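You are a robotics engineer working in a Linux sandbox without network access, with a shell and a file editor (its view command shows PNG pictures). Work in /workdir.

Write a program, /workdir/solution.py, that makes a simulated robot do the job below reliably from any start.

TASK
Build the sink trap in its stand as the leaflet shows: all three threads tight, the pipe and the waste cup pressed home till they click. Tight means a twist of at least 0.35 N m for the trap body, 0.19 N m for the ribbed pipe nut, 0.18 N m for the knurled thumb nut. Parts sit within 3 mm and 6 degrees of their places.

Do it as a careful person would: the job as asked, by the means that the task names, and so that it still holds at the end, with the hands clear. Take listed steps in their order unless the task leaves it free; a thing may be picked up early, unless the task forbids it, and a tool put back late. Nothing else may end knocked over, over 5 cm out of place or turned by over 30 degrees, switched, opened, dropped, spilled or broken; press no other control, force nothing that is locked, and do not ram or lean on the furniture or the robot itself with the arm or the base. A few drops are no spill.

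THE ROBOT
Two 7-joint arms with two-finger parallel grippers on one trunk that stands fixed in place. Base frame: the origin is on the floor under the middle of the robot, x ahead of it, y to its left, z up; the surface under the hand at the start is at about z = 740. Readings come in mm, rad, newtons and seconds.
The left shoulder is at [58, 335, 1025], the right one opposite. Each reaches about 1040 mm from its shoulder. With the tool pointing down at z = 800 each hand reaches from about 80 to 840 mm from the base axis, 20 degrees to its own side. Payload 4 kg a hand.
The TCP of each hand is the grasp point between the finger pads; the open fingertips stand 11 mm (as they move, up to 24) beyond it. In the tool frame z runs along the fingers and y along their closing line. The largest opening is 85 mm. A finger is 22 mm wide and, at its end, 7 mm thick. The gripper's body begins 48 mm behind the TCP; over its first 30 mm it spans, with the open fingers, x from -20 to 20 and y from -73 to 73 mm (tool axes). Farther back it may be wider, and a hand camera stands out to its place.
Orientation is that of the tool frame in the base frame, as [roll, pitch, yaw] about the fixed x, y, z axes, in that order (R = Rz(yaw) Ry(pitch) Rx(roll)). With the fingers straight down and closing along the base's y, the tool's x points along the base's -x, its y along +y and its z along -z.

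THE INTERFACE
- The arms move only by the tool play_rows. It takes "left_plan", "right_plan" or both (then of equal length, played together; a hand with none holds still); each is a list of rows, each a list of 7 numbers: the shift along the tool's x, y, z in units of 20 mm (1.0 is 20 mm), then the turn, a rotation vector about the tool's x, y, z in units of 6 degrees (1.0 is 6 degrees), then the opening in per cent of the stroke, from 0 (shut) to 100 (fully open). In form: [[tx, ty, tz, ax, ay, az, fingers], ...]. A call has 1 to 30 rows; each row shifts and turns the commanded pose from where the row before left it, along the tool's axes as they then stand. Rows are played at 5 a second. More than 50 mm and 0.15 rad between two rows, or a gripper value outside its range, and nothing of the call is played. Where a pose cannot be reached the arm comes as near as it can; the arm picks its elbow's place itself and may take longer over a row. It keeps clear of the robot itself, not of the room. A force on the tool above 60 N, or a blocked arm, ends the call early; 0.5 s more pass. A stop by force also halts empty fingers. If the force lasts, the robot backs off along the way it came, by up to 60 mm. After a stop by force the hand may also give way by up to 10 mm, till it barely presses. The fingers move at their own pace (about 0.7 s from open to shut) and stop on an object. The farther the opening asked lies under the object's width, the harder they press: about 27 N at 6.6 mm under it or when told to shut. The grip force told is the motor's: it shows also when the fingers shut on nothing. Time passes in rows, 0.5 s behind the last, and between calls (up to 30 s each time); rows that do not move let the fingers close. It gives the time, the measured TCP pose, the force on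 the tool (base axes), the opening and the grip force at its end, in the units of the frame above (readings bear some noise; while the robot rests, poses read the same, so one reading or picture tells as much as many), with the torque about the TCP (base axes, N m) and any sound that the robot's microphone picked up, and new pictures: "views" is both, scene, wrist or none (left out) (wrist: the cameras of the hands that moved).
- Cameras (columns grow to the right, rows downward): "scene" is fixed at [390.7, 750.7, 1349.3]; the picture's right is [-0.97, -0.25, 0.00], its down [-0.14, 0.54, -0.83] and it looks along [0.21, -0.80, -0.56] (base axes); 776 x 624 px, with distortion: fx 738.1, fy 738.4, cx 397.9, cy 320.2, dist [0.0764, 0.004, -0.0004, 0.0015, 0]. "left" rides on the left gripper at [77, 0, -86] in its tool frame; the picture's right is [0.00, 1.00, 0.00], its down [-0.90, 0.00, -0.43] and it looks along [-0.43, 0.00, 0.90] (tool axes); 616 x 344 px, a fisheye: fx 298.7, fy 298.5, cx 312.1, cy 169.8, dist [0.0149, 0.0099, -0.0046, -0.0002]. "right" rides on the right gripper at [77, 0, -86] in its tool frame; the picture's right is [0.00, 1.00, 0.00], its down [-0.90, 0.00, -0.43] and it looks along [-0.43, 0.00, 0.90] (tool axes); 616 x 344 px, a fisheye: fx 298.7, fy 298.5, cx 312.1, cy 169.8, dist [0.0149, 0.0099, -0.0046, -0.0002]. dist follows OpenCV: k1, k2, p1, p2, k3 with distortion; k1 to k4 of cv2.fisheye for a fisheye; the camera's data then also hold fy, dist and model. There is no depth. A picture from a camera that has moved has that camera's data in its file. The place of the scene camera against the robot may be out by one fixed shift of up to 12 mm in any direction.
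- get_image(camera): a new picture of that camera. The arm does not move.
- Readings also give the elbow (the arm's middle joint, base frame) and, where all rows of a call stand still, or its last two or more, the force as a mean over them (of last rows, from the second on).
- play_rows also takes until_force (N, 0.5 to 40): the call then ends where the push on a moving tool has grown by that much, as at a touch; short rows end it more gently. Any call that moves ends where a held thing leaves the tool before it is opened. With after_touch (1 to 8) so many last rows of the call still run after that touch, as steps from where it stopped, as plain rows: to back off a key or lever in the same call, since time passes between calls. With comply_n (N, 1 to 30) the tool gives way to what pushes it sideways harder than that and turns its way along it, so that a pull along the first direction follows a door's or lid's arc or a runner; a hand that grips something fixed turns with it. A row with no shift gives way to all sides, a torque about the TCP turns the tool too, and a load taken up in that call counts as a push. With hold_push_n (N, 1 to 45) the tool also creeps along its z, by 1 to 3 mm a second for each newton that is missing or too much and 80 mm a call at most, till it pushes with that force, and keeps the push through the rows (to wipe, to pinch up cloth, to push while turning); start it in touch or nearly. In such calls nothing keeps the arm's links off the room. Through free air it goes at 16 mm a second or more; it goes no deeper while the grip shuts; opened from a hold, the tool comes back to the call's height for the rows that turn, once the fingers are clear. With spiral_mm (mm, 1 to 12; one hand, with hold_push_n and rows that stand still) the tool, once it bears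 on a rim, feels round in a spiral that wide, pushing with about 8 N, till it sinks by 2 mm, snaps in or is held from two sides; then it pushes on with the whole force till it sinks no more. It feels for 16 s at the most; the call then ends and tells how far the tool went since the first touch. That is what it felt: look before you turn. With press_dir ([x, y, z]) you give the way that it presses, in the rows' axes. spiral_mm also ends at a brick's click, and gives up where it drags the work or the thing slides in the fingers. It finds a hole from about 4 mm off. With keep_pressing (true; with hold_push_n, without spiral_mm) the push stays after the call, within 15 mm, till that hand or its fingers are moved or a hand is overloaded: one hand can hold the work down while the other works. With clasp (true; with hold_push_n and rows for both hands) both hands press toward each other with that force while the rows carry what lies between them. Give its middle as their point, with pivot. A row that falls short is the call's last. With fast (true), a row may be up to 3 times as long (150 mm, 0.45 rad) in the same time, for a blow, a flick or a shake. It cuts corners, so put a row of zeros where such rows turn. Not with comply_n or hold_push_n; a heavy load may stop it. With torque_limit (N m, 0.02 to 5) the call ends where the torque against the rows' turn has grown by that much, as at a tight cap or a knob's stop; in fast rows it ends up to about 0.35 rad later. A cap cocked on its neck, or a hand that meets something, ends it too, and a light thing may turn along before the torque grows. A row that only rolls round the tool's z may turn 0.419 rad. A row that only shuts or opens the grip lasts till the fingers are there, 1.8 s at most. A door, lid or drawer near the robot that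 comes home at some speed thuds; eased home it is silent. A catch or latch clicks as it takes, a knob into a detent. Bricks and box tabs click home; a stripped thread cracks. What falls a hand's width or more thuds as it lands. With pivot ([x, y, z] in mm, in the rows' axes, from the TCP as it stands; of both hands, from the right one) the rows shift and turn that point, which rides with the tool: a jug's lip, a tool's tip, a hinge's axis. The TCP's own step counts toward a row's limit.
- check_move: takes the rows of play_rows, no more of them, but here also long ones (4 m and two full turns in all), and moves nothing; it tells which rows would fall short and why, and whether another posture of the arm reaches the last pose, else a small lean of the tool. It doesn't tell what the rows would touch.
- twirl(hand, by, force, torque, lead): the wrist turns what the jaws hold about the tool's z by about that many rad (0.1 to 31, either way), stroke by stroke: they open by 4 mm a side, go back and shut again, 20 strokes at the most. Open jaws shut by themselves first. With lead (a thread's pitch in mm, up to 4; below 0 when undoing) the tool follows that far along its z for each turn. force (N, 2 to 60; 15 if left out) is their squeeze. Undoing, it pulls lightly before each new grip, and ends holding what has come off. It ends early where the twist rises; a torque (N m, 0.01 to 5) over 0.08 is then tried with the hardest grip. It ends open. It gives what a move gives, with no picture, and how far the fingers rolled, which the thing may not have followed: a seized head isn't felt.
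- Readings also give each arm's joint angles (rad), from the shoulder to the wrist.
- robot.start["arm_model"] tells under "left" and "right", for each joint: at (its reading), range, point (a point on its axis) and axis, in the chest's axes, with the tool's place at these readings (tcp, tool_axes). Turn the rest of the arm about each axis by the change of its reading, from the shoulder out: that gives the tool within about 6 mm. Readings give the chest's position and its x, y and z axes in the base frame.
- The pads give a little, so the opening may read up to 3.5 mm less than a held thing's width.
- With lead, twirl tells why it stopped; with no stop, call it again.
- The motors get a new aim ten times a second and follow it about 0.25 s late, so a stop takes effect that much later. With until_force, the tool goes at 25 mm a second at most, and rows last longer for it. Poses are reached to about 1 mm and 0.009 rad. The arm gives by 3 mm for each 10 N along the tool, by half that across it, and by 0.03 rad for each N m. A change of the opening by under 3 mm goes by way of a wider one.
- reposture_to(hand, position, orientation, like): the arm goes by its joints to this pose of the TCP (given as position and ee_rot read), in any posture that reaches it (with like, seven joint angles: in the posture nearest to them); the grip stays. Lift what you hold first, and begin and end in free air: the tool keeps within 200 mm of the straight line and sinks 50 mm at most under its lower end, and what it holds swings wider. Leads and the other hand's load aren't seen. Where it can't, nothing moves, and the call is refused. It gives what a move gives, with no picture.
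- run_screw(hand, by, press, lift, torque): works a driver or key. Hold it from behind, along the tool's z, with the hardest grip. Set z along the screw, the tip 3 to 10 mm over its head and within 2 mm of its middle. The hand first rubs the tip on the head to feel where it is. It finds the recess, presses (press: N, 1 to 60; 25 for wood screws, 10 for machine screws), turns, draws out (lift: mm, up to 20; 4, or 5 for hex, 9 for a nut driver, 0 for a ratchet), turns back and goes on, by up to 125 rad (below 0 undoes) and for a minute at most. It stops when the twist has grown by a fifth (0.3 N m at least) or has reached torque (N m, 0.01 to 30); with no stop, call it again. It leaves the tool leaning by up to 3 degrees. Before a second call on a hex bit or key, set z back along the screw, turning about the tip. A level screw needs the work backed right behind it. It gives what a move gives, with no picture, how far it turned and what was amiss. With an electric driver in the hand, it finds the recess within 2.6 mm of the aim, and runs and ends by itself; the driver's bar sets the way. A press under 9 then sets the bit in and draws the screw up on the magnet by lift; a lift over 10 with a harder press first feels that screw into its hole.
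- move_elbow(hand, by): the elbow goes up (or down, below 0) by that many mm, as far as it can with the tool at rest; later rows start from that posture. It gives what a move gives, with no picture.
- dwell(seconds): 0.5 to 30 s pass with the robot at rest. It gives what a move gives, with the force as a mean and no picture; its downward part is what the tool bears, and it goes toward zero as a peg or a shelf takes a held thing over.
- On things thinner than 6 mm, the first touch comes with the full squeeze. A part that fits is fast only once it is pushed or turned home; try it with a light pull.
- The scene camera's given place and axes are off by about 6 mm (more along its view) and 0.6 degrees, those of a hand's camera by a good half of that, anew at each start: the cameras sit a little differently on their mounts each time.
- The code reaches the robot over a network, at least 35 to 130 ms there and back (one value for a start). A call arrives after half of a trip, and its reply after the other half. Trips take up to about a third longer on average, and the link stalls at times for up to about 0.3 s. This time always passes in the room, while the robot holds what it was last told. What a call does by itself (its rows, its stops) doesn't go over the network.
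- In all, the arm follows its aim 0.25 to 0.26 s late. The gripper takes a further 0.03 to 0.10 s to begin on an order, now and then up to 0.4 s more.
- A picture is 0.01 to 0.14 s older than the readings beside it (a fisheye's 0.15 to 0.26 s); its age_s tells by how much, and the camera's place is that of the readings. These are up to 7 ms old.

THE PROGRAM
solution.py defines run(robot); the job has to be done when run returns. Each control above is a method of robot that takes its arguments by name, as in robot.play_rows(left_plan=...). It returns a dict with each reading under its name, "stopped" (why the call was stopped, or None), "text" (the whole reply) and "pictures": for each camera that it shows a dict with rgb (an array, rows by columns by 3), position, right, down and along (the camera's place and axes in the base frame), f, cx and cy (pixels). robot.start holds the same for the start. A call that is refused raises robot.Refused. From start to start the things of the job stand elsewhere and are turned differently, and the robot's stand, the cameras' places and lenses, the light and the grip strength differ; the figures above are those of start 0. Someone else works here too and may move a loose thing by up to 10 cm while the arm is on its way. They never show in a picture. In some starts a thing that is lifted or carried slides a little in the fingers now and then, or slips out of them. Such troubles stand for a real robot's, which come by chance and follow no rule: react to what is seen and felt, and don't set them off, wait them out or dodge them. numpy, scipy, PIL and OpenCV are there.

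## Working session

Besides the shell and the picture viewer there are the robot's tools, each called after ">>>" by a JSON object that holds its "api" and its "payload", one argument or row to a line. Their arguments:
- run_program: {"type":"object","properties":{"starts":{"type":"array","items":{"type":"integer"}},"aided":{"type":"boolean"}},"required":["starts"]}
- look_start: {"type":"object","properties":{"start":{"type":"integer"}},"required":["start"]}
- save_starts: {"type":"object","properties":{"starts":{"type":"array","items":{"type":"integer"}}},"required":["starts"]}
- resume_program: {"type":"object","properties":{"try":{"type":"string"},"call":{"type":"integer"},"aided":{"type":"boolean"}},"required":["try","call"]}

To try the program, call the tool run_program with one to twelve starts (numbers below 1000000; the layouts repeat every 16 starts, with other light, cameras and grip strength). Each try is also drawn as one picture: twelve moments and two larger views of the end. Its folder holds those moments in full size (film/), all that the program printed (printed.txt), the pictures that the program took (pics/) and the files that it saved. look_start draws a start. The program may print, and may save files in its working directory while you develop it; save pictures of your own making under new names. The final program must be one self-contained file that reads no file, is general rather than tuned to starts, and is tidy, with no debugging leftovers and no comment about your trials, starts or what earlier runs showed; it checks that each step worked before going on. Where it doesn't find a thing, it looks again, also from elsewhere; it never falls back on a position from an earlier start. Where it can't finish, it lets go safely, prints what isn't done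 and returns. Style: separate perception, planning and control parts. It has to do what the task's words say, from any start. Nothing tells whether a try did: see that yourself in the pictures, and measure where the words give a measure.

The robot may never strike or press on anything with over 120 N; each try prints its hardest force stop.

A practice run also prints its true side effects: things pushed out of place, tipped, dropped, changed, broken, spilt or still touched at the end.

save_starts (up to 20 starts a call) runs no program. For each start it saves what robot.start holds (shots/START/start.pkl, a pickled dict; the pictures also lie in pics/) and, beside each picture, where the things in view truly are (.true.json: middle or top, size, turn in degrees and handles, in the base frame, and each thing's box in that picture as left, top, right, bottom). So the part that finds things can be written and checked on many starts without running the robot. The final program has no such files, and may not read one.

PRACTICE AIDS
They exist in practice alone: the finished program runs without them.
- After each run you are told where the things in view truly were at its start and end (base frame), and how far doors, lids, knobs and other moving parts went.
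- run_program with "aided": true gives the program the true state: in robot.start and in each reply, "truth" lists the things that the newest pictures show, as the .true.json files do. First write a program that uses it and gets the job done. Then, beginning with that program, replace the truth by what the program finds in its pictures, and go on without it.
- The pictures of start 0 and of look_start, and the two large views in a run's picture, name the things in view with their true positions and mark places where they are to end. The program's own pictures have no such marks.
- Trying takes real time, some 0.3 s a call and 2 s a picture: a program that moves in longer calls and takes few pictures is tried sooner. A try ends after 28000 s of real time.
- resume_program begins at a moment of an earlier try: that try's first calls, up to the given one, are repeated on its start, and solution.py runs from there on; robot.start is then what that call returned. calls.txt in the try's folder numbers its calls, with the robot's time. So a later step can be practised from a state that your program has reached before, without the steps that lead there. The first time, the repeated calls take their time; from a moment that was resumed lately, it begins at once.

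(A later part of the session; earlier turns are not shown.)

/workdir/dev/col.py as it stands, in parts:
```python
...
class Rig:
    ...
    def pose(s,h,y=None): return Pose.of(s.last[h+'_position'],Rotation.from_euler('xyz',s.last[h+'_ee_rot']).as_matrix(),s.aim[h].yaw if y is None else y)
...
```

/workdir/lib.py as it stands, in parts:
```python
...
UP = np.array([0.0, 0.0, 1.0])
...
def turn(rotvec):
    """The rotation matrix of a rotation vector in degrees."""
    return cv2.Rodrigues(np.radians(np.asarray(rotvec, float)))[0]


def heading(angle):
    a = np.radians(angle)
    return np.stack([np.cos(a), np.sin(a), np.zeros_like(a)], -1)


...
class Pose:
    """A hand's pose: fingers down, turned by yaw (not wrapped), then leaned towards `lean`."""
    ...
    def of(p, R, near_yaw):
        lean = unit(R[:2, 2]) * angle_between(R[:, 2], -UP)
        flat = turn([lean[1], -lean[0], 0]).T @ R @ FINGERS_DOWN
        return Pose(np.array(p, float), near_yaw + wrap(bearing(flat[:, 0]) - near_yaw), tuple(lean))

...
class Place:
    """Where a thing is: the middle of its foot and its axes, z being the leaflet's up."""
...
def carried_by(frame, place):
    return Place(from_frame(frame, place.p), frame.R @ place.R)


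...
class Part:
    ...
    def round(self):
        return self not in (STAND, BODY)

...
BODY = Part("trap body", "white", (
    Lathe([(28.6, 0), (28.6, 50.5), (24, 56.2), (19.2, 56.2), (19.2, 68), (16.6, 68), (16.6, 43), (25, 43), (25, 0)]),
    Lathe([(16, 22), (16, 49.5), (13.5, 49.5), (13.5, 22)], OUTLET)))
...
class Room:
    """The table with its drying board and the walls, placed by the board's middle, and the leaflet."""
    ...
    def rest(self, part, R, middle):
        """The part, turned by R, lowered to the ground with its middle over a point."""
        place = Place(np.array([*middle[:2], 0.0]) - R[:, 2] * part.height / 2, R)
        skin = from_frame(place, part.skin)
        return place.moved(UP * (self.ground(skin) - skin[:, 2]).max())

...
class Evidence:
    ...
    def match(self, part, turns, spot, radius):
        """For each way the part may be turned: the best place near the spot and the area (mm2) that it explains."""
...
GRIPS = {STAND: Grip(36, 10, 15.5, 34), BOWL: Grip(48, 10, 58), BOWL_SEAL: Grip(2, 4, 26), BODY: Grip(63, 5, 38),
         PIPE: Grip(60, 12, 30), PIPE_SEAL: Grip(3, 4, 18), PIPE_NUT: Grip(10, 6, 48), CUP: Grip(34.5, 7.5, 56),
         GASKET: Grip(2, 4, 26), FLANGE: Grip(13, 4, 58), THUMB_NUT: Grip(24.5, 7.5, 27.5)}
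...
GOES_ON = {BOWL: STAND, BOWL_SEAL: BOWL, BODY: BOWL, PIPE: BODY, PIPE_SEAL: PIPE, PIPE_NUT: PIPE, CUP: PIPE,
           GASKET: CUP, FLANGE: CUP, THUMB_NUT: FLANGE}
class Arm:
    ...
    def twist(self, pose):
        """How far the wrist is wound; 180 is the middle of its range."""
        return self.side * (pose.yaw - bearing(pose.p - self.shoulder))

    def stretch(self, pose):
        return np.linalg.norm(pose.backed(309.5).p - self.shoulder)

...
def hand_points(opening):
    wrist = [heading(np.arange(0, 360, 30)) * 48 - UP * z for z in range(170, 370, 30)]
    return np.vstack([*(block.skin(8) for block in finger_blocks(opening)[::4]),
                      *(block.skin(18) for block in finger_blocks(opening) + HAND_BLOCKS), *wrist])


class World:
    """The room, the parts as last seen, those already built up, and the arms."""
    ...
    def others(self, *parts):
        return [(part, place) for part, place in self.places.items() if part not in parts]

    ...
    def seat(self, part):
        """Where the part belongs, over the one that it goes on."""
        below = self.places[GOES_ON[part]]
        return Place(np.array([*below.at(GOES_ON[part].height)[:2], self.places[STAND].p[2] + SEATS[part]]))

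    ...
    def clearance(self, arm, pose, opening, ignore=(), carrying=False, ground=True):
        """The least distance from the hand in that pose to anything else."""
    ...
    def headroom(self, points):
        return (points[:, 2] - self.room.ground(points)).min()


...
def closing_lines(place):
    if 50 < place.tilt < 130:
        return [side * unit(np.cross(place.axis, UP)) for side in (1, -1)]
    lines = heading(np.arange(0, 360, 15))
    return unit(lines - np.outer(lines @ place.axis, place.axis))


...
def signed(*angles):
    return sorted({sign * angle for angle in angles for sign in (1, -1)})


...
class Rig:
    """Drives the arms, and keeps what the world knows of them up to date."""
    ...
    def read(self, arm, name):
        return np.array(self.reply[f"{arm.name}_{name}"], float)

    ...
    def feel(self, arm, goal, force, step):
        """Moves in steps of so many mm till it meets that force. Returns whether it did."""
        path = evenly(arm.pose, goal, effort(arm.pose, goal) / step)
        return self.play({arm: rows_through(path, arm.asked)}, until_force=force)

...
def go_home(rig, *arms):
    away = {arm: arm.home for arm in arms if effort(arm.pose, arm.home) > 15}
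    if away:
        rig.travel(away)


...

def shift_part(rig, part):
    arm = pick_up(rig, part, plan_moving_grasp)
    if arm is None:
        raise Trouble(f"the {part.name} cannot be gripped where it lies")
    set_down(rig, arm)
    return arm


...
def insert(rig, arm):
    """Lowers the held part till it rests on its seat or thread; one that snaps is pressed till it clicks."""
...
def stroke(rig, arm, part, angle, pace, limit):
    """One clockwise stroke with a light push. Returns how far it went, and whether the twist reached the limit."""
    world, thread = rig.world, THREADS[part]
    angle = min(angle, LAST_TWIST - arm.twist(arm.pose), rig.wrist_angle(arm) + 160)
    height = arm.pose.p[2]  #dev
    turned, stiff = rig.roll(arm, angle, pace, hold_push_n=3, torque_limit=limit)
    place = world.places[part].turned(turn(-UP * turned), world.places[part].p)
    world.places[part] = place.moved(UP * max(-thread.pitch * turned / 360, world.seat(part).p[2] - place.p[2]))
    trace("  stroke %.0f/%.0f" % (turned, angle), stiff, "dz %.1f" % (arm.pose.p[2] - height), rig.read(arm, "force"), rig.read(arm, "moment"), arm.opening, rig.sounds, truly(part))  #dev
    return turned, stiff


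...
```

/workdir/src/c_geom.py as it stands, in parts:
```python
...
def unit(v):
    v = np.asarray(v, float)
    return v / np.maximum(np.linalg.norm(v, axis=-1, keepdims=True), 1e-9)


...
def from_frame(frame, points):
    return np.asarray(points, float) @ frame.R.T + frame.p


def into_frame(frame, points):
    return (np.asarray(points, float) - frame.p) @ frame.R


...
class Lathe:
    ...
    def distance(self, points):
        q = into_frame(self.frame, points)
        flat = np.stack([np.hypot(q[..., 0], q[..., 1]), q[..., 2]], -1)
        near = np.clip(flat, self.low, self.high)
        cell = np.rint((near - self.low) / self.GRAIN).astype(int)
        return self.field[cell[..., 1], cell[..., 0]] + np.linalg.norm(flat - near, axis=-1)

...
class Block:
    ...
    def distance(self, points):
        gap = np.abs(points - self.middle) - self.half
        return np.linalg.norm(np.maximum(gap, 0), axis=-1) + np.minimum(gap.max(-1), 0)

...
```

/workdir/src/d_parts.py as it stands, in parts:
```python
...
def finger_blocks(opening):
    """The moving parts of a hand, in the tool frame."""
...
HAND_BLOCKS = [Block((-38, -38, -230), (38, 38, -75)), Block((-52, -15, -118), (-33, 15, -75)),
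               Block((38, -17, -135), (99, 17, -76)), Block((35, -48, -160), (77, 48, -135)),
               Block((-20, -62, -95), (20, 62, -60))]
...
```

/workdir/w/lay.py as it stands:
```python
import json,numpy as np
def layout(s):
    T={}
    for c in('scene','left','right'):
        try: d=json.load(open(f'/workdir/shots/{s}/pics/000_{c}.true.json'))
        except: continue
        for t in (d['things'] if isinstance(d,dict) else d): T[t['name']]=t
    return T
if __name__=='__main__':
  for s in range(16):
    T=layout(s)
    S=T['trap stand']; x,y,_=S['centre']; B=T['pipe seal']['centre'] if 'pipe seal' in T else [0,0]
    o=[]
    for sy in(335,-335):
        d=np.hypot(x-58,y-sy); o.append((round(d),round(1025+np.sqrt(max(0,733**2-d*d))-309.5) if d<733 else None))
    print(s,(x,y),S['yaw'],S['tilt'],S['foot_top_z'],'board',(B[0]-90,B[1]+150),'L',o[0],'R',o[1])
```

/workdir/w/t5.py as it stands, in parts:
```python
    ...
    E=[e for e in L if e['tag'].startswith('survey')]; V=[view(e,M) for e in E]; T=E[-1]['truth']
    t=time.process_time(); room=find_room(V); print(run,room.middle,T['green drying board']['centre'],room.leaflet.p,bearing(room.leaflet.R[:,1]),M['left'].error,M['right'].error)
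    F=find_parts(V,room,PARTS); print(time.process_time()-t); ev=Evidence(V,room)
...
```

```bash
    world, arm, thread, grip = rig.world, rig.world.right, THREADS[part], GRIPS[part]
    hold_tower(rig, CUP if part is THUMB_NUT else BOWL)
    look_at_tower(rig, arm, inspecting_pose(world, arm), part)
    rise = grip_built(rig, arm, part, grip, arm.above(world.places[part].p, FIRST_TWIST).yaw)
    to_go, stiff = thread.turns * 360 - thread.ramp - 25, False
    while to_go > 10 and not stiff:
        if arm.twist(arm.pose) > LAST_TWIST - 30:
            wind_back(rig, arm, part, grip)
        turned, stiff = stroke(rig, arm, part, to_go, 12, 0.7 * thread.tight)
        to_go -= turned
    if part is BODY:
        let_go(rig, arm, grip.width + 16, back=rise)
        look_at_tower(rig, arm, inspecting_pose(world, arm), part)
        first = arm.above(world.places[part].p, FIRST_TWIST).yaw
        grip = BARREL
        rise = grip_built(rig, arm, part, grip, first - (first - world.places[part].yaw) % 180)
    for _ in range(4):
        if part is not BODY and (stiff or arm.twist(arm.pose) > LAST_TWIST - 90):
            wind_back(rig, arm, part, grip)
        turned, stiff = stroke(rig, arm, part, 90, 3, thread.limit)
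        if stiff:
            break
    let_go(rig, arm, grip.width + 16, back=rise + 10)
    release_tower(rig)
    if not stiff:
        raise Trouble(f"the {part.name} does not come tight")
    world.places[part] = replace(world.places[part], p=world.seat(part).p)


def aim_outlet(rig):
    """Turns the trap in its stand till the outlet lies along it, as the leaflet shows."""
    world, arm = rig.world, rig.world.right
    for _ in range(4):
        pose = outlet_pose(world, arm)
        view = look_at_tower(rig, arm, pose, BODY)
        stand = find_upright(view, STAND, world.places[STAND], world.others(STAND)) or world.places[STAND]
        world.places[STAND] = replace(world.places[STAND], R=stand.R)
        error = wrap(world.places[BODY].yaw - stand.yaw, 180)
        trace("outlet off by %.1f" % error, truly(BODY), truly(STAND))  #dev
        if abs(error) < 2.5:
            return
        top = world.built[-1]
        rise = grip_built(rig, arm, top, GRIPS[top], arm.above(stand.p, 180 - error / 2).yaw)
        turned, _ = rig.roll(arm, error, pace=6)
        let_go(rig, arm, GRIPS[top].width + 16, back=rise + 10)
        world.places[BODY] = world.places[BODY].turned(turn(-UP * turned), world.places[BODY].p)
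    raise Trouble("the outlet does not stay along the stand")


def press_tower(rig):
    """Presses on the finished trap, which takes both snaps home and tells its height."""
    world, arm = rig.world, rig.world.right
    look_at_tower(rig, arm, inspecting_pose(world, arm), THUMB_NUT)
    arm.asked = 6.0
    top = arm.above(world.places[THUMB_NUT].at(THUMB_NUT.height + finger_reach(arm.asked)))
    rig.travel({arm: top.backed(14)})
    rig.feel(arm, top.backed(-8), force=9, step=1)
    gap = arm.pose.p[2] - top.p[2]
    trace("pressed %.1f" % gap, rig.read(arm, "force"), rig.sounds)  #dev
    rig.move(arm, top.backed(30))
    arm.asked = 85.0
    if gap > 3:
        raise Trouble("the trap stands higher than it should")


# ---------------------------------------------------------------- the job

def steps():
    """The leaflet's steps: what each is to achieve, the function that does it, and its arguments."""
    yield "find the parts", take_stock, ()
    yield "set up the stand", set_up_stand, ()
    for part in PARTS[1:]:
        yield f"put on the {part.name}", put_on, (part,)
        if part in THREADS:
            yield f"tighten the {part.name}", tighten, (part,)
        if part in (BODY, THUMB_NUT):
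            yield "turn the outlet along the stand", aim_outlet, ()
    yield "press the snaps home", press_tower, ()


def recover(rig):
    """Frees hands that grip the trap and takes the empty ones clear, so that a step can be tried again."""
    world = rig.world
    rig.wait(2)
    for arm in (world.right, world.left):
        if arm.part is None:
            let_go(rig, arm, arm.opening + 16, back=70 if effort(arm.pose, arm.home) > 15 else 0)
            go_home(rig, arm)


def run(robot):
    rig = Rig(robot, World())
    todo = list(steps())
    for aim, step, arguments in todo[:]:
        for _ in range(4):
            try:
                trace("==", aim)  #dev
                step(rig, *arguments)
                break
            except Trouble as trouble:
                print(f"While trying to {aim}: {trouble}.")
                recover(rig)
        else:
            break
        todo.pop(0)
    go_home(rig, *rig.world.arms)
    print("Not done: " + "; ".join(aim for aim, _, _ in todo) if todo else "The trap is built.")
EOF
python3 - <<'EOF'
import re
def sub(path,a,b,n=1):
    s=open(path).read(); assert a in s,(path,a); open(path,'w').write(s.replace(a,b) if n==0 else s.replace(a,b,n))
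G='src/g_plan.py'
sub('src/d_parts.py','THUMB_NUT: 84','THUMB_NUT: 78')
sub('src/c_geom.py','''    def towards(self, other, share):''','''    def turned(self, angle, about):
        """Turned about the upright through a point."""
        R = turn(UP * angle)
        return Pose(about + R @ (self.p - about), self.yaw + angle, tuple(R[:2, :2] @ self.lean))

    def towards(self, other, share):''')
sub('src/c_geom.py','32.5\n\n\n\n','32.5\n\n\n')
sub(G,'''    """Turns from first touch to tight, the twist that is asked for and the twist at which to stop (N m)."""
    turns: float
    pitch: float
    tight: float
    limit: float
''','''    """Turns from first touch to the end, the last degrees over which it stiffens, and twists: asked and aimed at."""
    turns: float
    pitch: float
    ramp: float
    tight: float
    limit: float

    @property
    def travel(self):
        return self.turns * self.pitch
''')
sub(G,'THREADS = {BODY: Thread(3, 2.0, 0.35, 0.6), PIPE_NUT: Thread(3, 2.4, 0.19, 0.42), THUMB_NUT: Thread(6, 1.0, 0.18, 0.3)}',
'''THREADS = {BODY: Thread(3, 2.0, 16, 0.35, 0.6), PIPE_NUT: Thread(3, 2.4, 33, 0.19, 0.42),
           THUMB_NUT: Thread(6, 1.0, 39, 0.18, 0.28)}
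FIRST_TWIST, LAST_TWIST = 45, 320
SEATED_WITHIN = {BOWL: 6, BODY: 2.2, PIPE_NUT: 6.5, FLANGE: 2.5, THUMB_NUT: 5}''')
sub(G,'''    def seat(self, part):''','''    def other(self, arm):
        return self.left if arm is self.right else self.right

    def shift_tower(self, part, place):
        """Takes in a new sighting of a built part: all that is built goes with it."""
        shift = (place.p - self.places[part].p) * (1, 1, 0)
        self.places.update({other: self.places[other].moved(shift) for other in self.built})
        self.places[part] = replace(self.places[part], R=turn(UP * place.yaw))

    def seat(self, part):''')
sub(G,"other = self.left if arm is self.right else self.right\n        local","other = self.other(arm)\n        local")
sub(G,'''    twist = 70 if part in THREADS else 180
''','')
sub(G,"abs(arm.twist(pose) - twist) / 10, pose)","abs(arm.twist(pose) - 180) / 10 + detour(arm, pose), pose)")
sub(G,'def plan_direct_grasp(world, part, habit, accept):','def plan_direct_grasp(world, part, accept):')
sub(G,'def plan_moving_grasp(world, part, habit, accept):','def plan_moving_grasp(world, part, accept):')
sub(G,'''    arms = [world.right] if part in THREADS else world.arms
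    slants = signed(0, 3) if part in THREADS else signed(0, 3, 6, 9, 13, 18)
    options = [(cost + 2 * grasp.slant + habit(grasp), grasp)
               for arm in arms for cost, grasp in grasps(arm, part, place, slants)]''','''    options = [(cost + 2 * grasp.slant, grasp)
               for arm in world.arms for cost, grasp in grasps(arm, part, place, signed(0, 3, 6, 9, 13, 18))]''')
sub(G,' + habit(grasp)','',0)
sub(G,'cost = awkwardness(arm, pose) + 4 * short','cost = awkwardness(arm, pose) + detour(arm, pose) + 4 * short')
sub(G,'''    for user in {arm, world.right if part in THREADS else arm}:
        good &= np.abs(np.linalg.norm((spots - user.shoulder)[:, :2], axis=1) - 500) < 170
''','''    good &= np.abs(np.linalg.norm((spots - arm.shoulder)[:, :2], axis=1) - 500) < 170
''')
sub(G,"options.append((cost + awkwardness(arm, pose) + 15 * abs(place.axis @ arm.outward(spot)), pose))","in_line = abs(place.axis @ arm.outward(spot))\n            options.append((cost + awkwardness(arm, pose) + detour(arm, pose) + 15 * in_line, pose))")
sub(G,'''

# ---------------------------------------------------------------- planning: paths''','''

def detour(arm, pose):
    """The cost of getting there from where the hand is; the first part of the way counts most."""
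    return np.sqrt(effort(arm.pose, pose.at_height(arm.pose.p[2]))) / 3


# ---------------------------------------------------------------- planning: paths''')
sub(G,'''

# ---------------------------------------------------------------- planning: the site''','''

def centred(hold, planned, part):
    """A part's place in the hand once the fingers have pushed it to their middle."""
    height = GRIPS[part].height
    return Place(hold.p + (0, (planned.at(height) - hold.at(height))[1], 0), planned.R)


# ---------------------------------------------------------------- planning: where to look from

def viewing_pose(world, arm, target, twist, height, ahead=0, aside=0):
    """A free pose over the target, which then lies so far towards the camera and to its side."""
    pose = arm.above(target + UP * height, twist)
    pose = arm.drawn_in(pose.moved(-pose.R @ [ahead, aside, 0]))
    while world.clearance(arm, pose, 85) < 14 and pose.p[2] < 1090:
        pose = arm.drawn_in(pose.moved(UP * 15))
    return pose


def calibration_poses(world, arm, target):
    return [viewing_pose(world, arm, target, *spec) for spec in
            [(290, 110, 0, 30), (235, 60, 50, -30), (180, 30), (180, 55, 55), (125, 110, -10, -30), (70, 45)]]


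def searching_poses(world, arm, target):
    twist = np.clip(arm.twist(arm.pose), 90, 270)
    return [viewing_pose(world, arm, target, twist + more, 150, -25) for more in (-45, 45)]


def inspecting_pose(world, arm):
    top = np.array([*world.places[world.built[-1]].p[:2], world.top()])
    return viewing_pose(world, arm, top, np.clip(arm.twist(arm.pose), 110, 250), 48, 35)


def outlet_pose(world, arm):
    """Over the trap, with the camera on the outlet's side as far as the wrist allows."""
    body = world.places[BODY]
    twist = np.clip(arm.twist(arm.pose_at(body.p, turn(UP * (body.yaw + 180)) @ FINGERS_DOWN)), 50, 310)
    return viewing_pose(world, arm, np.array([*body.p[:2], world.top()]), twist, 48, 10)


# ---------------------------------------------------------------- planning: the site''')
F='src/f_find.py'
sub(F,'''def find_leaflet(views, board):''','''def refit_room(views, room):
    board = Place(np.array([*room.middle, Room.TABLE_Z]))
    return replace(room, middle=fit_edges(views, DRYING_BOARD, board, (2, 2, 0.5, 0.05, 0.05, 0.1)).place.p[:2])


def fit_mount(views, room, seal, place, others):
    """Fits a camera's mount to its pictures of a seal. Returns the seal's place, or None if they do not agree."""
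    mount, near = views[0].mount, neighbours(seal, place, others)
    before, place = mount.error, room.rest(seal, np.eye(3), place.p)
    for _ in range(2):
        place = fit_edges(views, seal, place, (3, 3, 0.3, 0.3, 0.3, 0.01), near, mount=mount).place
    scores = [fit_edges([view], seal, place, [0.1] * 6, near, search=False).edges for view in views]
    trace("  mount", before, mount.error, place.p, np.array(scores))  #dev
    if sorted(scores)[1] > 0.45:
        return place
    mount.set(before)
    return None


def find_leaflet(views, board):''')
sub(F,'''def find_in_hand(view, part, hold):''','''def find_upright(view, part, place, others):
    """The exact place of a part that stands upright at a known height, or None if it is not about there."""
    fit = fit_edges([view], part, place, (3, 3, 0.3, 0.3, 0.3, 0.1 if part.round else 5), others)
    trace("  upright", part.name, fit.place.p - place.p, "yaw %.1f edges %.2f/%.0f" % (wrap(fit.place.yaw - place.yaw), fit.edges, fit.length))  #dev
    return fit.place if fit.edges > 0.45 else None


def find_seated(view, part, place, others):
    fit = fit_edges([view], part, place, (2, 2, 2, 4, 4, 0.1 if part.round else 3), others)
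    trace("  seated", part.name, fit.place.p - place.p, "tilt %.1f edges %.2f/%.0f" % (fit.place.tilt, fit.edges, fit.length))  #dev
    return fit.place if fit.edges > 0.45 else None


def find_in_hand(view, part, hold):''')
EOF
cat > dev/hooks.py <<'EOF'


# ======== development hooks
import pickle, os, time, traceback, copyreg
np.set_printoptions(precision=1, suppress=True, linewidth=250)
TRUE_NAMES = {STAND: 'trap stand', BOWL: 'trap bowl', BOWL_SEAL: 'bowl seal', BODY: 'trap body', PIPE: 'inlet pipe', PIPE_SEAL: 'pipe seal',
              PIPE_NUT: 'ribbed pipe nut', CUP: 'waste cup', GASKET: 'sink gasket', FLANGE: 'steel waste flange', THUMB_NUT: 'knurled thumb nut'}
class DEV: rig = None; truth = {}; pics = 0; calls = 0; out = None; n = 0; live = False
Pose.__repr__ = lambda s: 'P(%s y%.0f l%s)' % (s.p, s.yaw, np.array(s.lean).round())
Place.__repr__ = lambda s: 'L(%s t%.1f y%.0f)' % (s.p, s.tilt, s.yaw)
Sighting.__repr__ = lambda s: '%s a%.0f s%.2f e%.2f' % (s.place, s.area, s.share, s.edges)
def trace(*a):
    if DEV.live: print('%4.0f #%d' % (DEV.rig.reply['time'] if DEV.rig else 0, DEV.calls), *a, file=DEV.out, flush=True)
    elif os.environ.get('TRACE'): print(*a)
def truly(part):
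    t = DEV.truth.get(TRUE_NAMES[part])
    return '' if not t else 'T(%.0f %.0f z%.0f-%.0f t%d y%.0f)' % (*true_middle(part)[:2], *t['foot_top_z'], t['tilt'], t['yaw'])
def true_middle(part):
    t = DEV.truth[TRUE_NAMES[part]]; c = np.array(t['centre'], float)
    return c - heading(t['yaw']) * 10.5 if part is BODY else c
def report(tag, *parts):
    w = DEV.rig.world
    for part in parts:
        pl = w.places.get(part) or next((carried_by(a.pose, a.hold) for a in w.arms if a.part is part), None)
        err = part.middle(pl) - true_middle(part) if pl and TRUE_NAMES[part] in DEV.truth else ''
        trace('  >', tag, part.name, pl, 'err', err, truly(part))
def part_named(n): return next(p for p in (*PARTS, DRYING_BOARD) if p.name == n)
def plain(x):
    if isinstance(x, Part): return ('part', x.name)
    if isinstance(x, View): return ('view', x.number, x.mount.error, plain(Place(x.tool.p, x.tool.R)), x.opening, x.camera_name)
    if isinstance(x, Place): return ('place', x.p, x.R)
    if isinstance(x, Pose): return ('pose', x.p, x.yaw, x.lean)
    if isinstance(x, Room): return ('room', x.middle, plain(x.leaflet))
    if isinstance(x, (list, tuple)): return [plain(y) for y in x]
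    if isinstance(x, dict): return [[plain(k), plain(v)] for k, v in x.items()]
    if isinstance(x, Arm): return ('arm', x.name, plain(x.pose), x.opening, x.asked, plain(x.part), plain(x.hold))
    if isinstance(x, World): return ('world', plain(x.arms), plain(x.room), plain(x.places), plain(x.built), plain(x.site))
    if callable(x) or isinstance(x, Grasp): return None
    return x
def record(kind, **k):
    with open('log.pkl', 'ab') as f: pickle.dump(dict(kind=kind, call=DEV.calls, truth=dict(DEV.truth), **k), f)
def logged(name):
    f = globals()[name]
    def g(*a):
        if not DEV.live: return f(*a)
        args = plain(a); out = None
        try: out = f(*a); return out
        finally: record(name, args=args, out=plain(out))
    globals()[name] = g
for name in [n for n in globals() if n.startswith(('find_', 'plan_site', 'plan_direct', 'plan_moving', 'fit_mount')) and n not in ('find_alike', 'find_leaflet', 'find_held_seal')]: logged(name)
_note, _look, _run = Rig.note, Rig.look, run
def note(s, reply):
    DEV.rig = s
    for t in reply.get('truth') or []: DEV.truth[t['name']] = t
    ex = [l[:200] for l in reply['text'].split('\n') if not l.startswith(('left_', 'right_', 'chest', 'time')) and 'joints allow' not in l and 'was asked' not in l and 'amount asked' not in l and 'picture' not in l]
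    r = _note(s, reply)
    if ex and DEV.calls: trace('  !', ex)
    return r
def look(s, arm):
    v = _look(s, arm); v.number = DEV.pics; v.camera_name = arm.name; DEV.pics += 1
    record('picture', number=v.number, png=cv2.imencode('.png', v.rgb)[1], data=dict(position=v.given.p, right=v.given.R[:, 0], down=v.given.R[:, 1], along=v.given.R[:, 2], f=v.focal[0], fy=v.focal[1], cx=v.centre[0], cy=v.centre[1], dist=v.dist))
    return v
class Counting:
    def __init__(s, r): s.r = r
    def __getattr__(s, n):
        a = getattr(s.r, n)
        if n in ('start', 'Refused'): return a
        def g(**k):
            DEV.calls += 1
            return a(**k)
        return g
def run(robot):
    DEV.live = True; DEV.out = open('trace.txt', 'w')
    import builtins; say = builtins.print
    globals()['print'] = lambda *a, **k: (say(*a, **k), None if 'file' in k else trace('PRINT', *a))
    try: _run(Counting(robot))
    except Exception:
        trace(traceback.format_exc()); say(traceback.format_exc()[-600:]); record('crash', args=plain([DEV.rig.world]))
    import resource; say('time', DEV.rig.reply['time'], 'cpu', round(time.process_time()), 'calls', DEV.calls, 'pics', DEV.pics, 'MB', resource.getrusage(0).ru_maxrss // 1000)
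Rig.note, Rig.look = note, look
EOF
cat > dev/build.sh <<'EOF'
cd /workdir
cat src/[a-z]_*.py dev/hooks.py > lib.py
cat src/[a-z]_*.py | grep -v '#dev$' > final.py
if [ "$1" = final ]; then cp final.py solution.py; else cp lib.py solution.py; fi
python3 -c "import lib, final"
EOF
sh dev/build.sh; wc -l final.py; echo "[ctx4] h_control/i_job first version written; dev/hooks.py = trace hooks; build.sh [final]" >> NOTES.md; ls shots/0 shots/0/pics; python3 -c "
import pickle; s=pickle.load(open('shots/0/start.pkl','rb')); print(s['text']); print({k:(v if k!='rgb' else v.shape) for k,v in s['pictures']['left'].items()})"
```

```text
1913 final.py
shots/0:
pics
start.pkl

shots/0/pics:
000_left.json
000_left.png
000_left.true.json
000_right.json
000_right.png
000_right.true.json
000_scene.json
000_scene.png
000_scene.true.json
time: 0.0
left_position: [417.3, 193.0, 1085.1]
left_ee_rot: [-3.141, 0.0, -3.142]
left_force: [1.0, -0.1, 0.2]
left_moment: [-0.01, -0.01, -0.03]
left_opening: 85.1
left_finger_force: 0.0
left_joint angles: [-0.398, 0.312, -1.035, 1.52, 0.269, 1.463, 2.498]
left_elbow: [170.0, 386.6, 1427.5]
right_position: [462.5, -285.3, 1057.1]
right_ee_rot: [3.141, 0.0, 3.141]
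right_force: [0.1, 0.3, -0.2]
right_moment: [0.03, 0.0, 0.01]
right_opening: 85.1
right_finger_force: 0.0
right_joint angles: [-0.73, 0.607, -1.443, 1.525, 0.602, 1.534, 2.431]
right_elbow: [228.5, -493.2, 1371.6]
chest position: [-0.0, 0.1, 1024.8]
chest axes: [[1.0, 0.0004, 0.0], [-0.0004, 1.0, 0.0], [0.0, 0.0, 1.0]]
{'position': array([ 341.5,  193.4, 1171.8]), 'right': array([ 9.0e-04,  1.0e+00, -2.2e-03]), 'down': array([9.028e-01, 2.000e-04, 4.302e-01]), 'along': array([ 0.4302, -0.0023, -0.9027]), 'f': 298.7, 'cx': 312.1, 'cy': 169.8, 'fy': 298.5, 'dist': array([ 0.0149,  0.0099, -0.0046, -0.0002]), 'model': 'fisheye', 'age_s': 0.214, 'rgb': (344, 616, 3)}
```

```bash
cd /workdir; cat > dev/fake.py <<'EOF'
"""kinematic dry run: planner + job logic with true places"""
import sys,time,pickle,glob,json; sys.path[:0]=['/workdir','/workdir/dev','/workdir/w']
import lib; from lib import *
from lay import layout
def true_places(s):
    T=layout(s); B=np.array(T['pipe seal']['centre'][:2])-[90,-150]
    if 'green drying board' in T: B=np.array(T['green drying board']['centre'][:2])
    room=Room(B,Place(np.array([B[0]+185,B[1],740.]),turn([0,-60,0]))); P={}
    for part,n in TRUE_NAMES.items():
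        if n not in T: print('not in truth',n); t=dict(centre=[500,-450,760],yaw=0,tilt=0)
        else: t=T[n]
        c=np.array(t['centre'],float)
        if part is BODY: c=c-heading(t['yaw'])*10.5
        R=turn(UP*t['yaw'])@turn([0,t['tilt'],0])
        if 2<t['tilt']<30: R=turn([0,-t['tilt'],0])@turn(UP*t['yaw'])
        P[part]=room.rest(part,R,c)
    return room,P
class Fake:
    class Refused(Exception): pass
    def __init__(s,n):
        s.t=0; s.pose={a.name:a.home for a in World().arms}; s.op={'left':85,'right':85}; s.start=s.reply(); s.turned={}
    def reply(s,stopped=None,text=''):
        r=dict(time=s.t,stopped=stopped,text=text)
        for a in World().arms if not hasattr(s,'arms') else s.arms:
            P=s.pose[a.name]; h=a.name
            r.update({h+'_position':P.p,h+'_ee_rot':Rotation.from_matrix(P.R).as_euler('xyz'),h+'_opening':s.op[h],h+'_joint angles':[0]*6+[np.radians(180-a.twist(P))],h+'_elbow':a.shoulder+UP*420,h+'_force':[0,0,0],h+'_moment':[0,0,0],h+'_finger_force':0})
        return r
    def play_rows(s,**k):
        w=DEV.rig.world; s.arms=w.arms; text=''; stopped=None
        for a in w.arms:
            rows=k.get(a.name+'_plan')
            if not rows: continue
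            n=len(rows); assert n<=30
            for r in rows:
                P=s.pose[a.name]; r=np.array(r); ang=np.linalg.norm(r[3:6])*6
                assert np.linalg.norm(r[:3])<=2.5 and (ang<8.59 or np.linalg.norm(r[3:5])<1e-6 and ang<24),r
                Q=Pose.of(P.p+P.R@r[:3]*20,P.R@turn(r[3:6]*6),P.yaw)
                if k.get('until_force') and a.part and a.part in GOES_ON and GOES_ON[a.part] in w.built and np.linalg.norm((w.seat(a.part).p-carried_by(Q,a.hold).p)[:2])<8:
                    if carried_by(Q,a.hold).p[2]<w.seat(a.part).p[2]+(THREADS[a.part].travel if a.part in THREADS else 0)-1: stopped='asked'; text='heard: snap'; break
                s.pose[a.name]=Q
                if not 250<a.stretch(Q)<738 or not 5<a.twist(Q)<355: print('   OUT OF REACH',a.name,Q,a.stretch(Q),a.twist(Q))
                if not k.get('until_force') and np.linalg.norm(r[:3])>.6:
                    g=w.clearance(a,Q,s.op[a.name],carrying=True)
                    if g<0: print('   HIT',a.name,Q,round(g,1),a.part and a.part.name,[f.name for f in traceback.extract_stack()[-7:-3]])
            op=rows[-1][6]*.85
            if op==0 and s.op[a.name]>0 and not a.part:
                f=sys._getframe()
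                while not any(x in f.f_locals for x in('grasp','grip')) and f.f_code.co_name!='hold_tower': f=f.f_back
                L=f.f_locals; op=(L.get('grasp') or L.get('grip') or GRIPS[L['part']]).width
            s.op[a.name]=op or s.op[a.name]
        if k.get('torque_limit') and len(rows)>=15 and abs(rows[0][5])<.6: stopped='asked'
        s.t+=n*.2+.7
        return s.reply(stopped,text)
    def check_move(s,**k): return dict(text='ok')
    def dwell(s,seconds): s.t+=seconds; return s.reply()
    def move_elbow(s,**k): return s.reply()
    def reposture_to(s,**k): s.t+=8; return s.reply()
def dry(n):
    room,P=true_places(n)
    class V:
        def __init__(s,arm): s.mount=arm.mount
    Rig.look=lambda s,arm:V(arm)
    lib.find_room=lambda v:room; lib.refit_room=lambda v,r:r
    lib.find_parts=lambda v,r,parts,k:{p:P[p] for p in parts}
    lib.fit_mount=lambda v,r,s,p,o:p; lib.find_again=lambda v,r,pt,p,o:p; lib.find_in_hand=lambda v,p,h:h
    lib.find_upright=lib.find_seated=lambda v,pt,p,o:p
    moved=[]; sd=lib.set_down
    def set_down(rig,arm): moved.append(arm.part.name); sd(rig,arm)
    lib.set_down=set_down
    t=time.process_time(); f=Fake(n); lib._run(f); lib.set_down=sd
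    print('== layout',n,'sim %.0f cpu %.0f'%(f.t,time.process_time()-t),'site',DEV.rig.world.site,moved,flush=True)
if __name__=='__main__':
    for n in sys.argv[1:]: dry(int(n))
EOF
time python3 dev/fake.py 11 2>&1 | tail -40
```

```text
Traceback (most recent call last):
  File "/workdir/dev/fake.py", line 73, in <module>
    for n in sys.argv[1:]: dry(int(n))
                           ~~~^^^^^^^^
  File "/workdir/dev/fake.py", line 70, in dry
    t=time.process_time(); f=Fake(n); lib._run(f); lib.set_down=sd
                                      ~~~~~~~~^^^
  File "/workdir/lib.py", line 1938, in run
    step(rig, *arguments)
    ~~~~^^^^^^^^^^^^^^^^^
  File "/workdir/lib.py", line 1884, in aim_outlet
    turned, _ = rig.roll(arm, error, pace=6)
                ~~~~~~~~^^^^^^^^^^^^^^^^^^^^
  File "/workdir/lib.py", line 1457, in roll
    stopped = self.play({arm: rows_through(path, arm.asked)}, **options)
  File "/workdir/lib.py", line 1373, in play
    stopped = self.note(self.robot.play_rows(
                        ~~~~~~~~~~~~~~~~~~~~^
  File "/workdir/dev/fake.py", line 48, in play_rows
    while not any(x in f.f_locals for x in('grasp','grip')) and f.f_code.co_name!='hold_tower': f=f.f_back
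              ~~~^^^^^^^^^^^^^^^^^^^^^^^^^^^^^^^^^^^^^^^^^^
  File "/workdir/dev/fake.py", line 48, in <genexpr>
    while not any(x in f.f_locals for x in('grasp','grip')) and f.f_code.co_name!='hold_tower': f=f.f_back
                       ^^^^^^^^^^
AttributeError: 'NoneType' object has no attribute 'f_locals'
real	0m7.452s
user	0m7.148s
sys	0m0.125s
```

```bash
cd /workdir; wc -l src/*; sed -i "s/if op==0 and s.op\[a.name\]>0 and not a.part:/if op==0 and s.op[a.name]>0 and not a.part and n==1 and not np.any(np.abs(rows[0][:6])>1e-6) and 'fingers' in [x.name for x in traceback.extract_stack()]:/" dev/fake.py; time python3 dev/fake.py 11 0 1 2 3 4 5 6 7 2>&1 | cut -c1-220 | tail -70
```

```text
   23 src/a_head.py
  217 src/c_geom.py
  131 src/d_parts.py
  231 src/e_view.py
  271 src/f_find.py
  434 src/g_plan.py
  162 src/h_control.py
  478 src/i_job.py
 1947 total
Still running in the background as job /tmp/bash_jobs.1000/07e217a18ab2 (pid 4720).
```

```bash
cd /workdir; J=/tmp/bash_jobs.1000/07e217a18ab2; cat $J/rc 2>/dev/null; tail -70 $J/stdout; cat $J/stderr; ps aux | grep fake | head
```

```text
0
   23 src/a_head.py
  217 src/c_geom.py
  131 src/d_parts.py
  231 src/e_view.py
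  271 src/f_find.py
  434 src/g_plan.py
  162 src/h_control.py
  478 src/i_job.py
 1947 total
The trap is built.
== layout 11 sim 658 cpu 58 site L([526.  17. 747.] t0.0 y105) []
The trap is built.
== layout 0 sim 738 cpu 72 site L([560.   0. 747.] t0.0 y95) ['stand', 'bowl', 'inlet pipe', 'pipe seal']
The trap is built.
== layout 1 sim 689 cpu 81 site L([560.   0. 747.] t0.0 y105) ['stand', 'inlet pipe']
The trap is built.
== layout 2 sim 735 cpu 155 site L([560.   0. 747.] t0.0 y105) ['stand', 'trap body', 'inlet pipe', 'pipe seal']
The trap is built.
== layout 3 sim 681 cpu 69 site L([395.   0. 740.] t0.0 y95) ['stand']
The trap is built.
== layout 4 sim 704 cpu 133 site L([560.   0. 747.] t0.0 y105) ['stand', 'inlet pipe', 'pipe seal']
The trap is built.
== layout 5 sim 745 cpu 189 site L([425.  45. 740.] t0.0 y105) ['stand', 'bowl', 'inlet pipe', 'pipe seal']
The trap is built.
== layout 6 sim 687 cpu 28 site L([425. -15. 740.] t0.0 y105) ['stand', 'pipe nut']
While trying to put on the thumb nut: the thumb nut cannot be gripped where it lies.
While trying to put on the thumb nut: the thumb nut cannot be gripped where it lies.
While trying to put on the thumb nut: the thumb nut cannot be gripped where it lies.
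While trying to put on the thumb nut: the thumb nut cannot be gripped where it lies.
Not done: put on the thumb nut; tighten the thumb nut; turn the outlet along the stand; press the snaps home
== layout 7 sim 522 cpu 56 site L([ 425. -120.  740.] t0.0 y105) ['stand']

real	14m29.056s
user	14m2.035s
sys	0m0.212s
agent     4852  0.0  0.0   4320  2620 ?        S    23:54   0:00 grep fake
```

```bash
cd /workdir; TRACE=1 timeout 500 python3 -m cProfile -o w/prof dev/fake.py 0 2>&1 | cut -c1-200 | grep -E "^(==|grasp|set down|site|While|   )" ; python3 -c "
import pstats; pstats.Stats('w/prof').sort_stats('cumtime').print_stats(32)" | cut -c1-150 | tail -36
```

```text
== find the parts
== set up the stand
site [560.   0. 747.] 95.0 []
grasp stand ('right', P([597.8 -73.8 797.6] y-105 l[0. 0.]), 0, 42)
set down stand P([570.5 -32.3 797.6] y-162 l[0. 0.])
set down stand P([570.5 -32.3 797.6] y-162 l[0. 0.])
== put on the bowl
grasp bowl None
grasp bowl ('left', P([772.5 216.1 804.4] y165 l[ 3. -1.]), 3, 75)
set down bowl P([389.5 300.  797.4] y180 l[ 3. -0.])
set down bowl P([389.5 300.  797.4] y180 l[ 3. -0.])
grasp bowl ('left', P([390.  300.  797.4] y180 l[0. 0.]), 0, 75)
== put on the bowl seal
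grasp bowl seal ('left', P([705.  120.  776.1] y165 l[0. 0.]), 0, np.float64(73.8))
== put on the trap body
grasp trap body ('left', P([689.3 355.9 827.9] y135 l[0. 0.]), 0, 55)
== tighten the trap body
== turn the outlet along the stand
== put on the inlet pipe
grasp inlet pipe None
grasp inlet pipe ('left', P([439.5  70.2 766.7] y91 l[-1. 38.]), 52, 39)
set down inlet pipe P([375.6 149.7 808.8] y60 l[-26. -45.])
set down inlet pipe P([375.6 149.7 808.8] y60 l[-26. -45.])
grasp inlet pipe ('left', P([370.  140.  811.8] y60 l[ 0. -0.]), 0, 47)
== put on the pipe seal
grasp pipe seal None
grasp pipe seal ('right', P([ 745.  -190.   779.9] y-165 l[0. 0.]), 0, np.float64(54.8))
set down pipe seal P([ 670.  -180.   772.8] y-180 l[0. 0.])
set down pipe seal P([ 670.  -180.   772.8] y-180 l[0. 0.])
grasp pipe seal ('right', P([ 670.  -180.   772.9] y-180 l[0. 0.]), 0, np.float64(54.8))
== put on the pipe nut
grasp pipe nut ('right', P([ 734.  -337.   772.4] y-180 l[0. 0.]), 0, 65)
== tighten the pipe nut
== put on the waste cup
grasp waste cup ('right', P([ 815.8 -306.   790.3] y-151 l[16.  0.]), 0, 73)
== put on the sink gasket
grasp sink gasket ('right', P([ 650.  -310.   776.1] y-180 l[0. 0.]), 0, np.float64(73.4))
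== put on the waste flange
grasp waste flange ('right', P([ 450.  -363.   768.4] y-135 l[0. 0.]), 0, 75)
== put on the thumb nut
grasp thumb nut ('right', P([778.6  -1.5 787.2] y-150 l[16.  9.]), 18, 44.5)
== tighten the thumb nut
== turn the outlet along the stand
== press the snaps home
== layout 0 sim 738 cpu 109 site L([560.   0. 747.] t0.0 y95) ['stand', 'bowl', 'inlet pipe', 'pipe seal']

   ncalls  tottime  percall  cumtime  percall filename:lineno(function)
    538/1    0.020    0.000  113.425  113.425 {built-in method builtins.exec}
        1    0.000    0.000  113.425  113.425 dev/fake.py:1(<module>)
        1    0.000    0.000  111.009  111.009 dev/fake.py:58(dry)
        1    0.000    0.000  110.974  110.974 /workdir/lib.py:1931(run)
       10    0.001    0.000  103.458   10.346 /workdir/lib.py:1760(put_on)
       17    0.001    0.000  101.436    5.967 /workdir/lib.py:1557(pick_up)
       10    0.000    0.000  100.359   10.036 /workdir/lib.py:1648(fetch)
       32    0.051    0.002   98.404    3.075 /workdir/lib.py:1991(g)
       23    0.034    0.001   85.746    3.728 /workdir/lib.py:1160(plan_direct_grasp)
  688/169    0.090    0.000   74.228    0.439 /workdir/lib.py:1009(cheapest)
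    24394    5.803    0.000   64.318    0.003 /workdir/lib.py:987(clearance)
      512    0.058    0.000   61.584    0.120 /workdir/lib.py:1148(plan_building)
      492    0.014    0.000   61.325    0.125 /workdir/lib.py:1168(<lambda>)
53775/33336    0.120    0.000   57.513    0.002 {built-in method builtins.min}
    11368    0.141    0.000   57.022    0.005 /workdir/lib.py:1150(penalty)
    28194    0.158    0.000   53.643    0.002 /workdir/lib.py:1154(<genexpr>)
    28180    1.447    0.000   30.213    0.001 /workdir/lib.py:1105(grasps)
   342908    8.030    0.000   26.977    0.000 /workdir/lib.py:219(distance)
  2530646   24.977    0.000   24.977    0.000 {method 'reduce' of 'numpy.ufunc' objects}
   214189    0.743    0.000   14.883    0.000 /workdir/lib.py:259(distance)
        4    0.000    0.000   14.445    3.611 /workdir/lib.py:1640(shift_part)
        8    0.017    0.002   12.208    1.526 /workdir/lib.py:1171(plan_moving_grasp)
   378835    0.307    0.000   11.441    0.000 {method 'max' of 'numpy.ndarray' objects}
   185364    0.659    0.000   10.999    0.000 /workdir/lib.py:933(stretch)
   254628    3.542    0.000   10.945    0.000 /workdir/lib.py:164(distance)
    95165    0.323    0.000   10.919    0.000 /workdir/lib.py:939(pose_at)
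    98395    2.057    0.000   10.558    0.000 /workdir/lib.py:75(of)
   137774    0.348    0.000   10.435    0.000 /workdir/lib.py:936(reaches)
      100    0.010    0.000   10.377    0.104 /workdir/lib.py:1393(travel)
   218493    0.985    0.000    9.242    0.000 /workdir/lib.py:84(backed)
```

```bash
cd /workdir; cat > dev/ed.py <<'EOF'
def sub(path,a,b,n=1):
    path='/workdir/src/'+{'a':'a_head','c':'c_geom','d':'d_parts','e':'e_view','f':'f_find','g':'g_plan','h':'h_control','i':'i_job'}[path]+'.py' if len(path)==1 else path
    s=open(path).read(); assert a in s,(path,a); open(path,'w').write(s.replace(a,b) if n==0 else s.replace(a,b,n))
def func(path,name,new):
    """replace a top-level function (or method, by indent of new) by new text"""
    import re
    path='/workdir/src/'+{'a':'a_head','c':'c_geom','d':'d_parts','e':'e_view','f':'f_find','g':'g_plan','h':'h_control','i':'i_job'}[path]+'.py'
    L=open(path).read().split('\n'); ks=[k for k,l in enumerate(L) if re.match(r'\s*(def|class) %s[(:]'%name,l)]; assert len(ks)==1,(name,ks)
    k=ks[0]; ind=len(L[k])-len(L[k].lstrip()); j=k+1
    while j<len(L) and (not L[j].strip() or len(L[j])-len(L[j].lstrip())>ind): j+=1
    while not L[j-1].strip(): j-=1
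    if not new:
        while j<len(L) and not L[j].strip(): j+=1
    L[k:j]=new.strip('\n').split('\n') if new else []
    open(path,'w').write('\n'.join(L))
EOF
python3 - <<'EOF'
import sys; sys.path.insert(0,'dev')
from ed import *
func('g','clearance','''
    def clearance(self, arm, pose, opening, ignore=(), now=False, ground=True):
        """The least distance from the hand in that pose to the room and the parts.

        With `now`, what it carries and the other hand count too.
        """
        if self.room is None:
            return 100.0
        points = hand_points(round(opening))
        if now and arm.part:
            points = np.vstack([points, from_frame(arm.hold, arm.part.skin)])
        points = from_frame(pose, points)
        gaps = [self.room.distance(points).min(), self.headroom(points) if ground else 100]
        low, high = points.min(0), points.max(0)
        for part, place in self.others(*ignore):
            middle, reach = part.middle(place), part.span + 40
            if (middle > low - reach).all() and (middle < high + reach).all():
                gaps.append(part.distance(place, points[((points - middle) ** 2).sum(1) < reach ** 2]).min(initial=40))
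        if now:
            other = self.other(arm)
            local = into_frame(other.pose, points)
            close = local[(np.abs(local - (0, 0, -170)) < (140, 140, 240)).all(1)]
            gaps += [block.distance(close).min(initial=40) for block in finger_blocks(other.opening) + HAND_BLOCKS]
        return min(gaps)
''')
sub('g','carrying=True','now=True')
sub('g','while world.clearance(arm, pose, 85) < 14','while world.clearance(arm, pose, 85, now=True) < 14')
sub('dev/fake.py','carrying=True','now=True')
sub('g','''        return [side * unit(np.cross(place.axis, UP)) for side in (1, -1)]''','''        level = unit(np.cross(place.axis, UP))
        return [side * turn(place.axis * roll) @ level for side in (1, -1) for roll in signed(0, 10, 20)]''')
sub('i','''def shift_part(rig, part):
''','''def shift_part(rig, part):
    go_home(rig, *rig.world.arms)
''')
EOF
sh dev/build.sh; python3 -c "
import sys; sys.path.insert(0,'w')
from lay import layout
for k,v in layout(7).items(): print(v)"; time TRACE=1 timeout 500 python3 dev/fake.py 7 2>&1 | cut -c1-200 | grep -E "^(== l|grasp|set down|site|While|   )"
```

```text
{'name': 'trap stand', 'centre': [640.0, -32.0, 769.0], 'size': [150.0, 130.0, 44.0], 'yaw': 178.0, 'tilt': 0, 'foot_top_z': [747.0, 791.0], 'box': [487, 117, 574, 216]}
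{'name': 'trap bowl', 'centre': [771.0, 318.0, 778.0], 'size': [59.0, 59.0, 62.0], 'yaw': 145.0, 'tilt': 0, 'foot_top_z': [747.0, 809.0], 'box': [603, 207, 637, 248]}
{'name': 'bowl seal', 'centre': [705.0, 120.0, 756.0], 'size': [58.0, 58.0, 4.0], 'yaw': -90.0, 'tilt': 0, 'foot_top_z': [754.0, 758.0], 'box': [565, 186, 587, 214]}
{'name': 'pipe seal', 'centre': [745.0, -190.0, 757.0], 'size': [39.0, 39.0, 6.0], 'yaw': -90.0, 'tilt': 0, 'foot_top_z': [754.0, 760.0], 'box': [422, 218, 439, 237]}
{'name': 'sink gasket', 'centre': [650.0, -310.0, 756.0], 'size': [58.0, 58.0, 4.0], 'yaw': -90.0, 'tilt': 0, 'foot_top_z': [754.0, 758.0], 'box': [344, 154, 388, 195]}
{'name': 'steel waste flange', 'centre': [766.0, -369.0, 754.0], 'size': [59.0, 59.0, 15.0], 'yaw': 118.0, 'tilt': 0, 'foot_top_z': [747.0, 762.0], 'box': [300, 229, 340, 260]}
{'name': 'trap body', 'centre': [478.0, 16.0, 778.0], 'size': [78.0, 57.0, 68.0], 'yaw': -88.0, 'tilt': 9, 'foot_top_z': [740.0, 816.0], 'box': [555, 45, 616, 103]}
{'name': 'inlet pipe', 'centre': [505.0, 259.0, 786.0], 'size': [32.0, 30.0, 78.0], 'yaw': -21.0, 'tilt': 0, 'foot_top_z': [747.0, 825.0], 'box': [633, 96, 657, 123]}
{'name': 'ribbed pipe nut', 'centre': [576.0, -178.0, 756.0], 'size': [49.0, 49.0, 19.0], 'yaw': -101.0, 'tilt': 0, 'foot_top_z': [747.0, 766.0], 'box': [445, 105, 484, 145]}
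{'name': 'waste cup', 'centre': [786.0, -81.0, 771.0], 'size': [57.0, 57.0, 48.0], 'yaw': -24.0, 'tilt': 0, 'foot_top_z': [747.0, 795.0], 'box': [470, 231, 509, 271]}
{'name': 'knurled thumb nut', 'centre': [832.0, -283.0, 753.0], 'size': [28.0, 28.0, 31.0], 'yaw': 83.0, 'tilt': 78, 'foot_top_z': [731.0, 775.0], 'box': [361, 260, 380, 283]}
{'name': 'green drying board', 'centre': [655.0, -40.0, 747.0], 'size': [820.0, 310.0, 14.0], 'yaw': -90.0, 'tilt': 0, 'foot_top_z': [740.0, 754.0], 'box': [257, 58, 656, 261]}
site [ 425. -120.  740.] 105.00000000000001 []
grasp stand ('right', P([640.  -66.  797.6] y-180 l[0. 0.]), 0, 42)
set down stand P([ 459.  -118.8  790.6] y-88 l[0. 0.])
set down stand P([ 459.  -118.8  790.6] y-88 l[0. 0.])
grasp bowl ('left', P([770.5 318.  804.4] y180 l[ 3. -0.]), 3, 75)
grasp bowl seal ('left', P([705.  120.  776.1] y165 l[0. 0.]), 0, np.float64(73.8))
grasp trap body ('left', P([470.3  26.5 824.4] y75 l[9. 0.]), 0, 55)
grasp inlet pipe ('left', P([505.  259.  818.8] y165 l[0. 0.]), 0, 47)
grasp pipe seal ('right', P([ 745.  -190.   777.5] y-180 l[0. 0.]), 0, np.float64(54.8))
grasp pipe nut ('right', P([ 576.  -178.   772.4] y-165 l[0. 0.]), 0, 65)
grasp waste cup ('right', P([783.6 -82.4 793.5] y-150 l[11.  6.]), 13, 73)
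grasp sink gasket ('right', P([ 650.  -310.   776.1] y-180 l[0. 0.]), 0, np.float64(73.4))
grasp waste flange ('right', P([ 766.  -369.   775.4] y-150 l[0. 0.]), 0, 75)
grasp thumb nut None
grasp thumb nut None
While trying to put on the thumb nut: the thumb nut cannot be gripped where it lies.
grasp thumb nut None
grasp thumb nut None
While trying to put on the thumb nut: the thumb nut cannot be gripped where it lies.
grasp thumb nut None
grasp thumb nut None
While trying to put on the thumb nut: the thumb nut cannot be gripped where it lies.
grasp thumb nut None
grasp thumb nut None
While trying to put on the thumb nut: the thumb nut cannot be gripped where it lies.
== layout 7 sim 529 cpu 16 site L([ 425. -120.  740.] t0.0 y105) ['stand']
real	0m16.336s
user	0m16.210s
sys	0m0.089s
```

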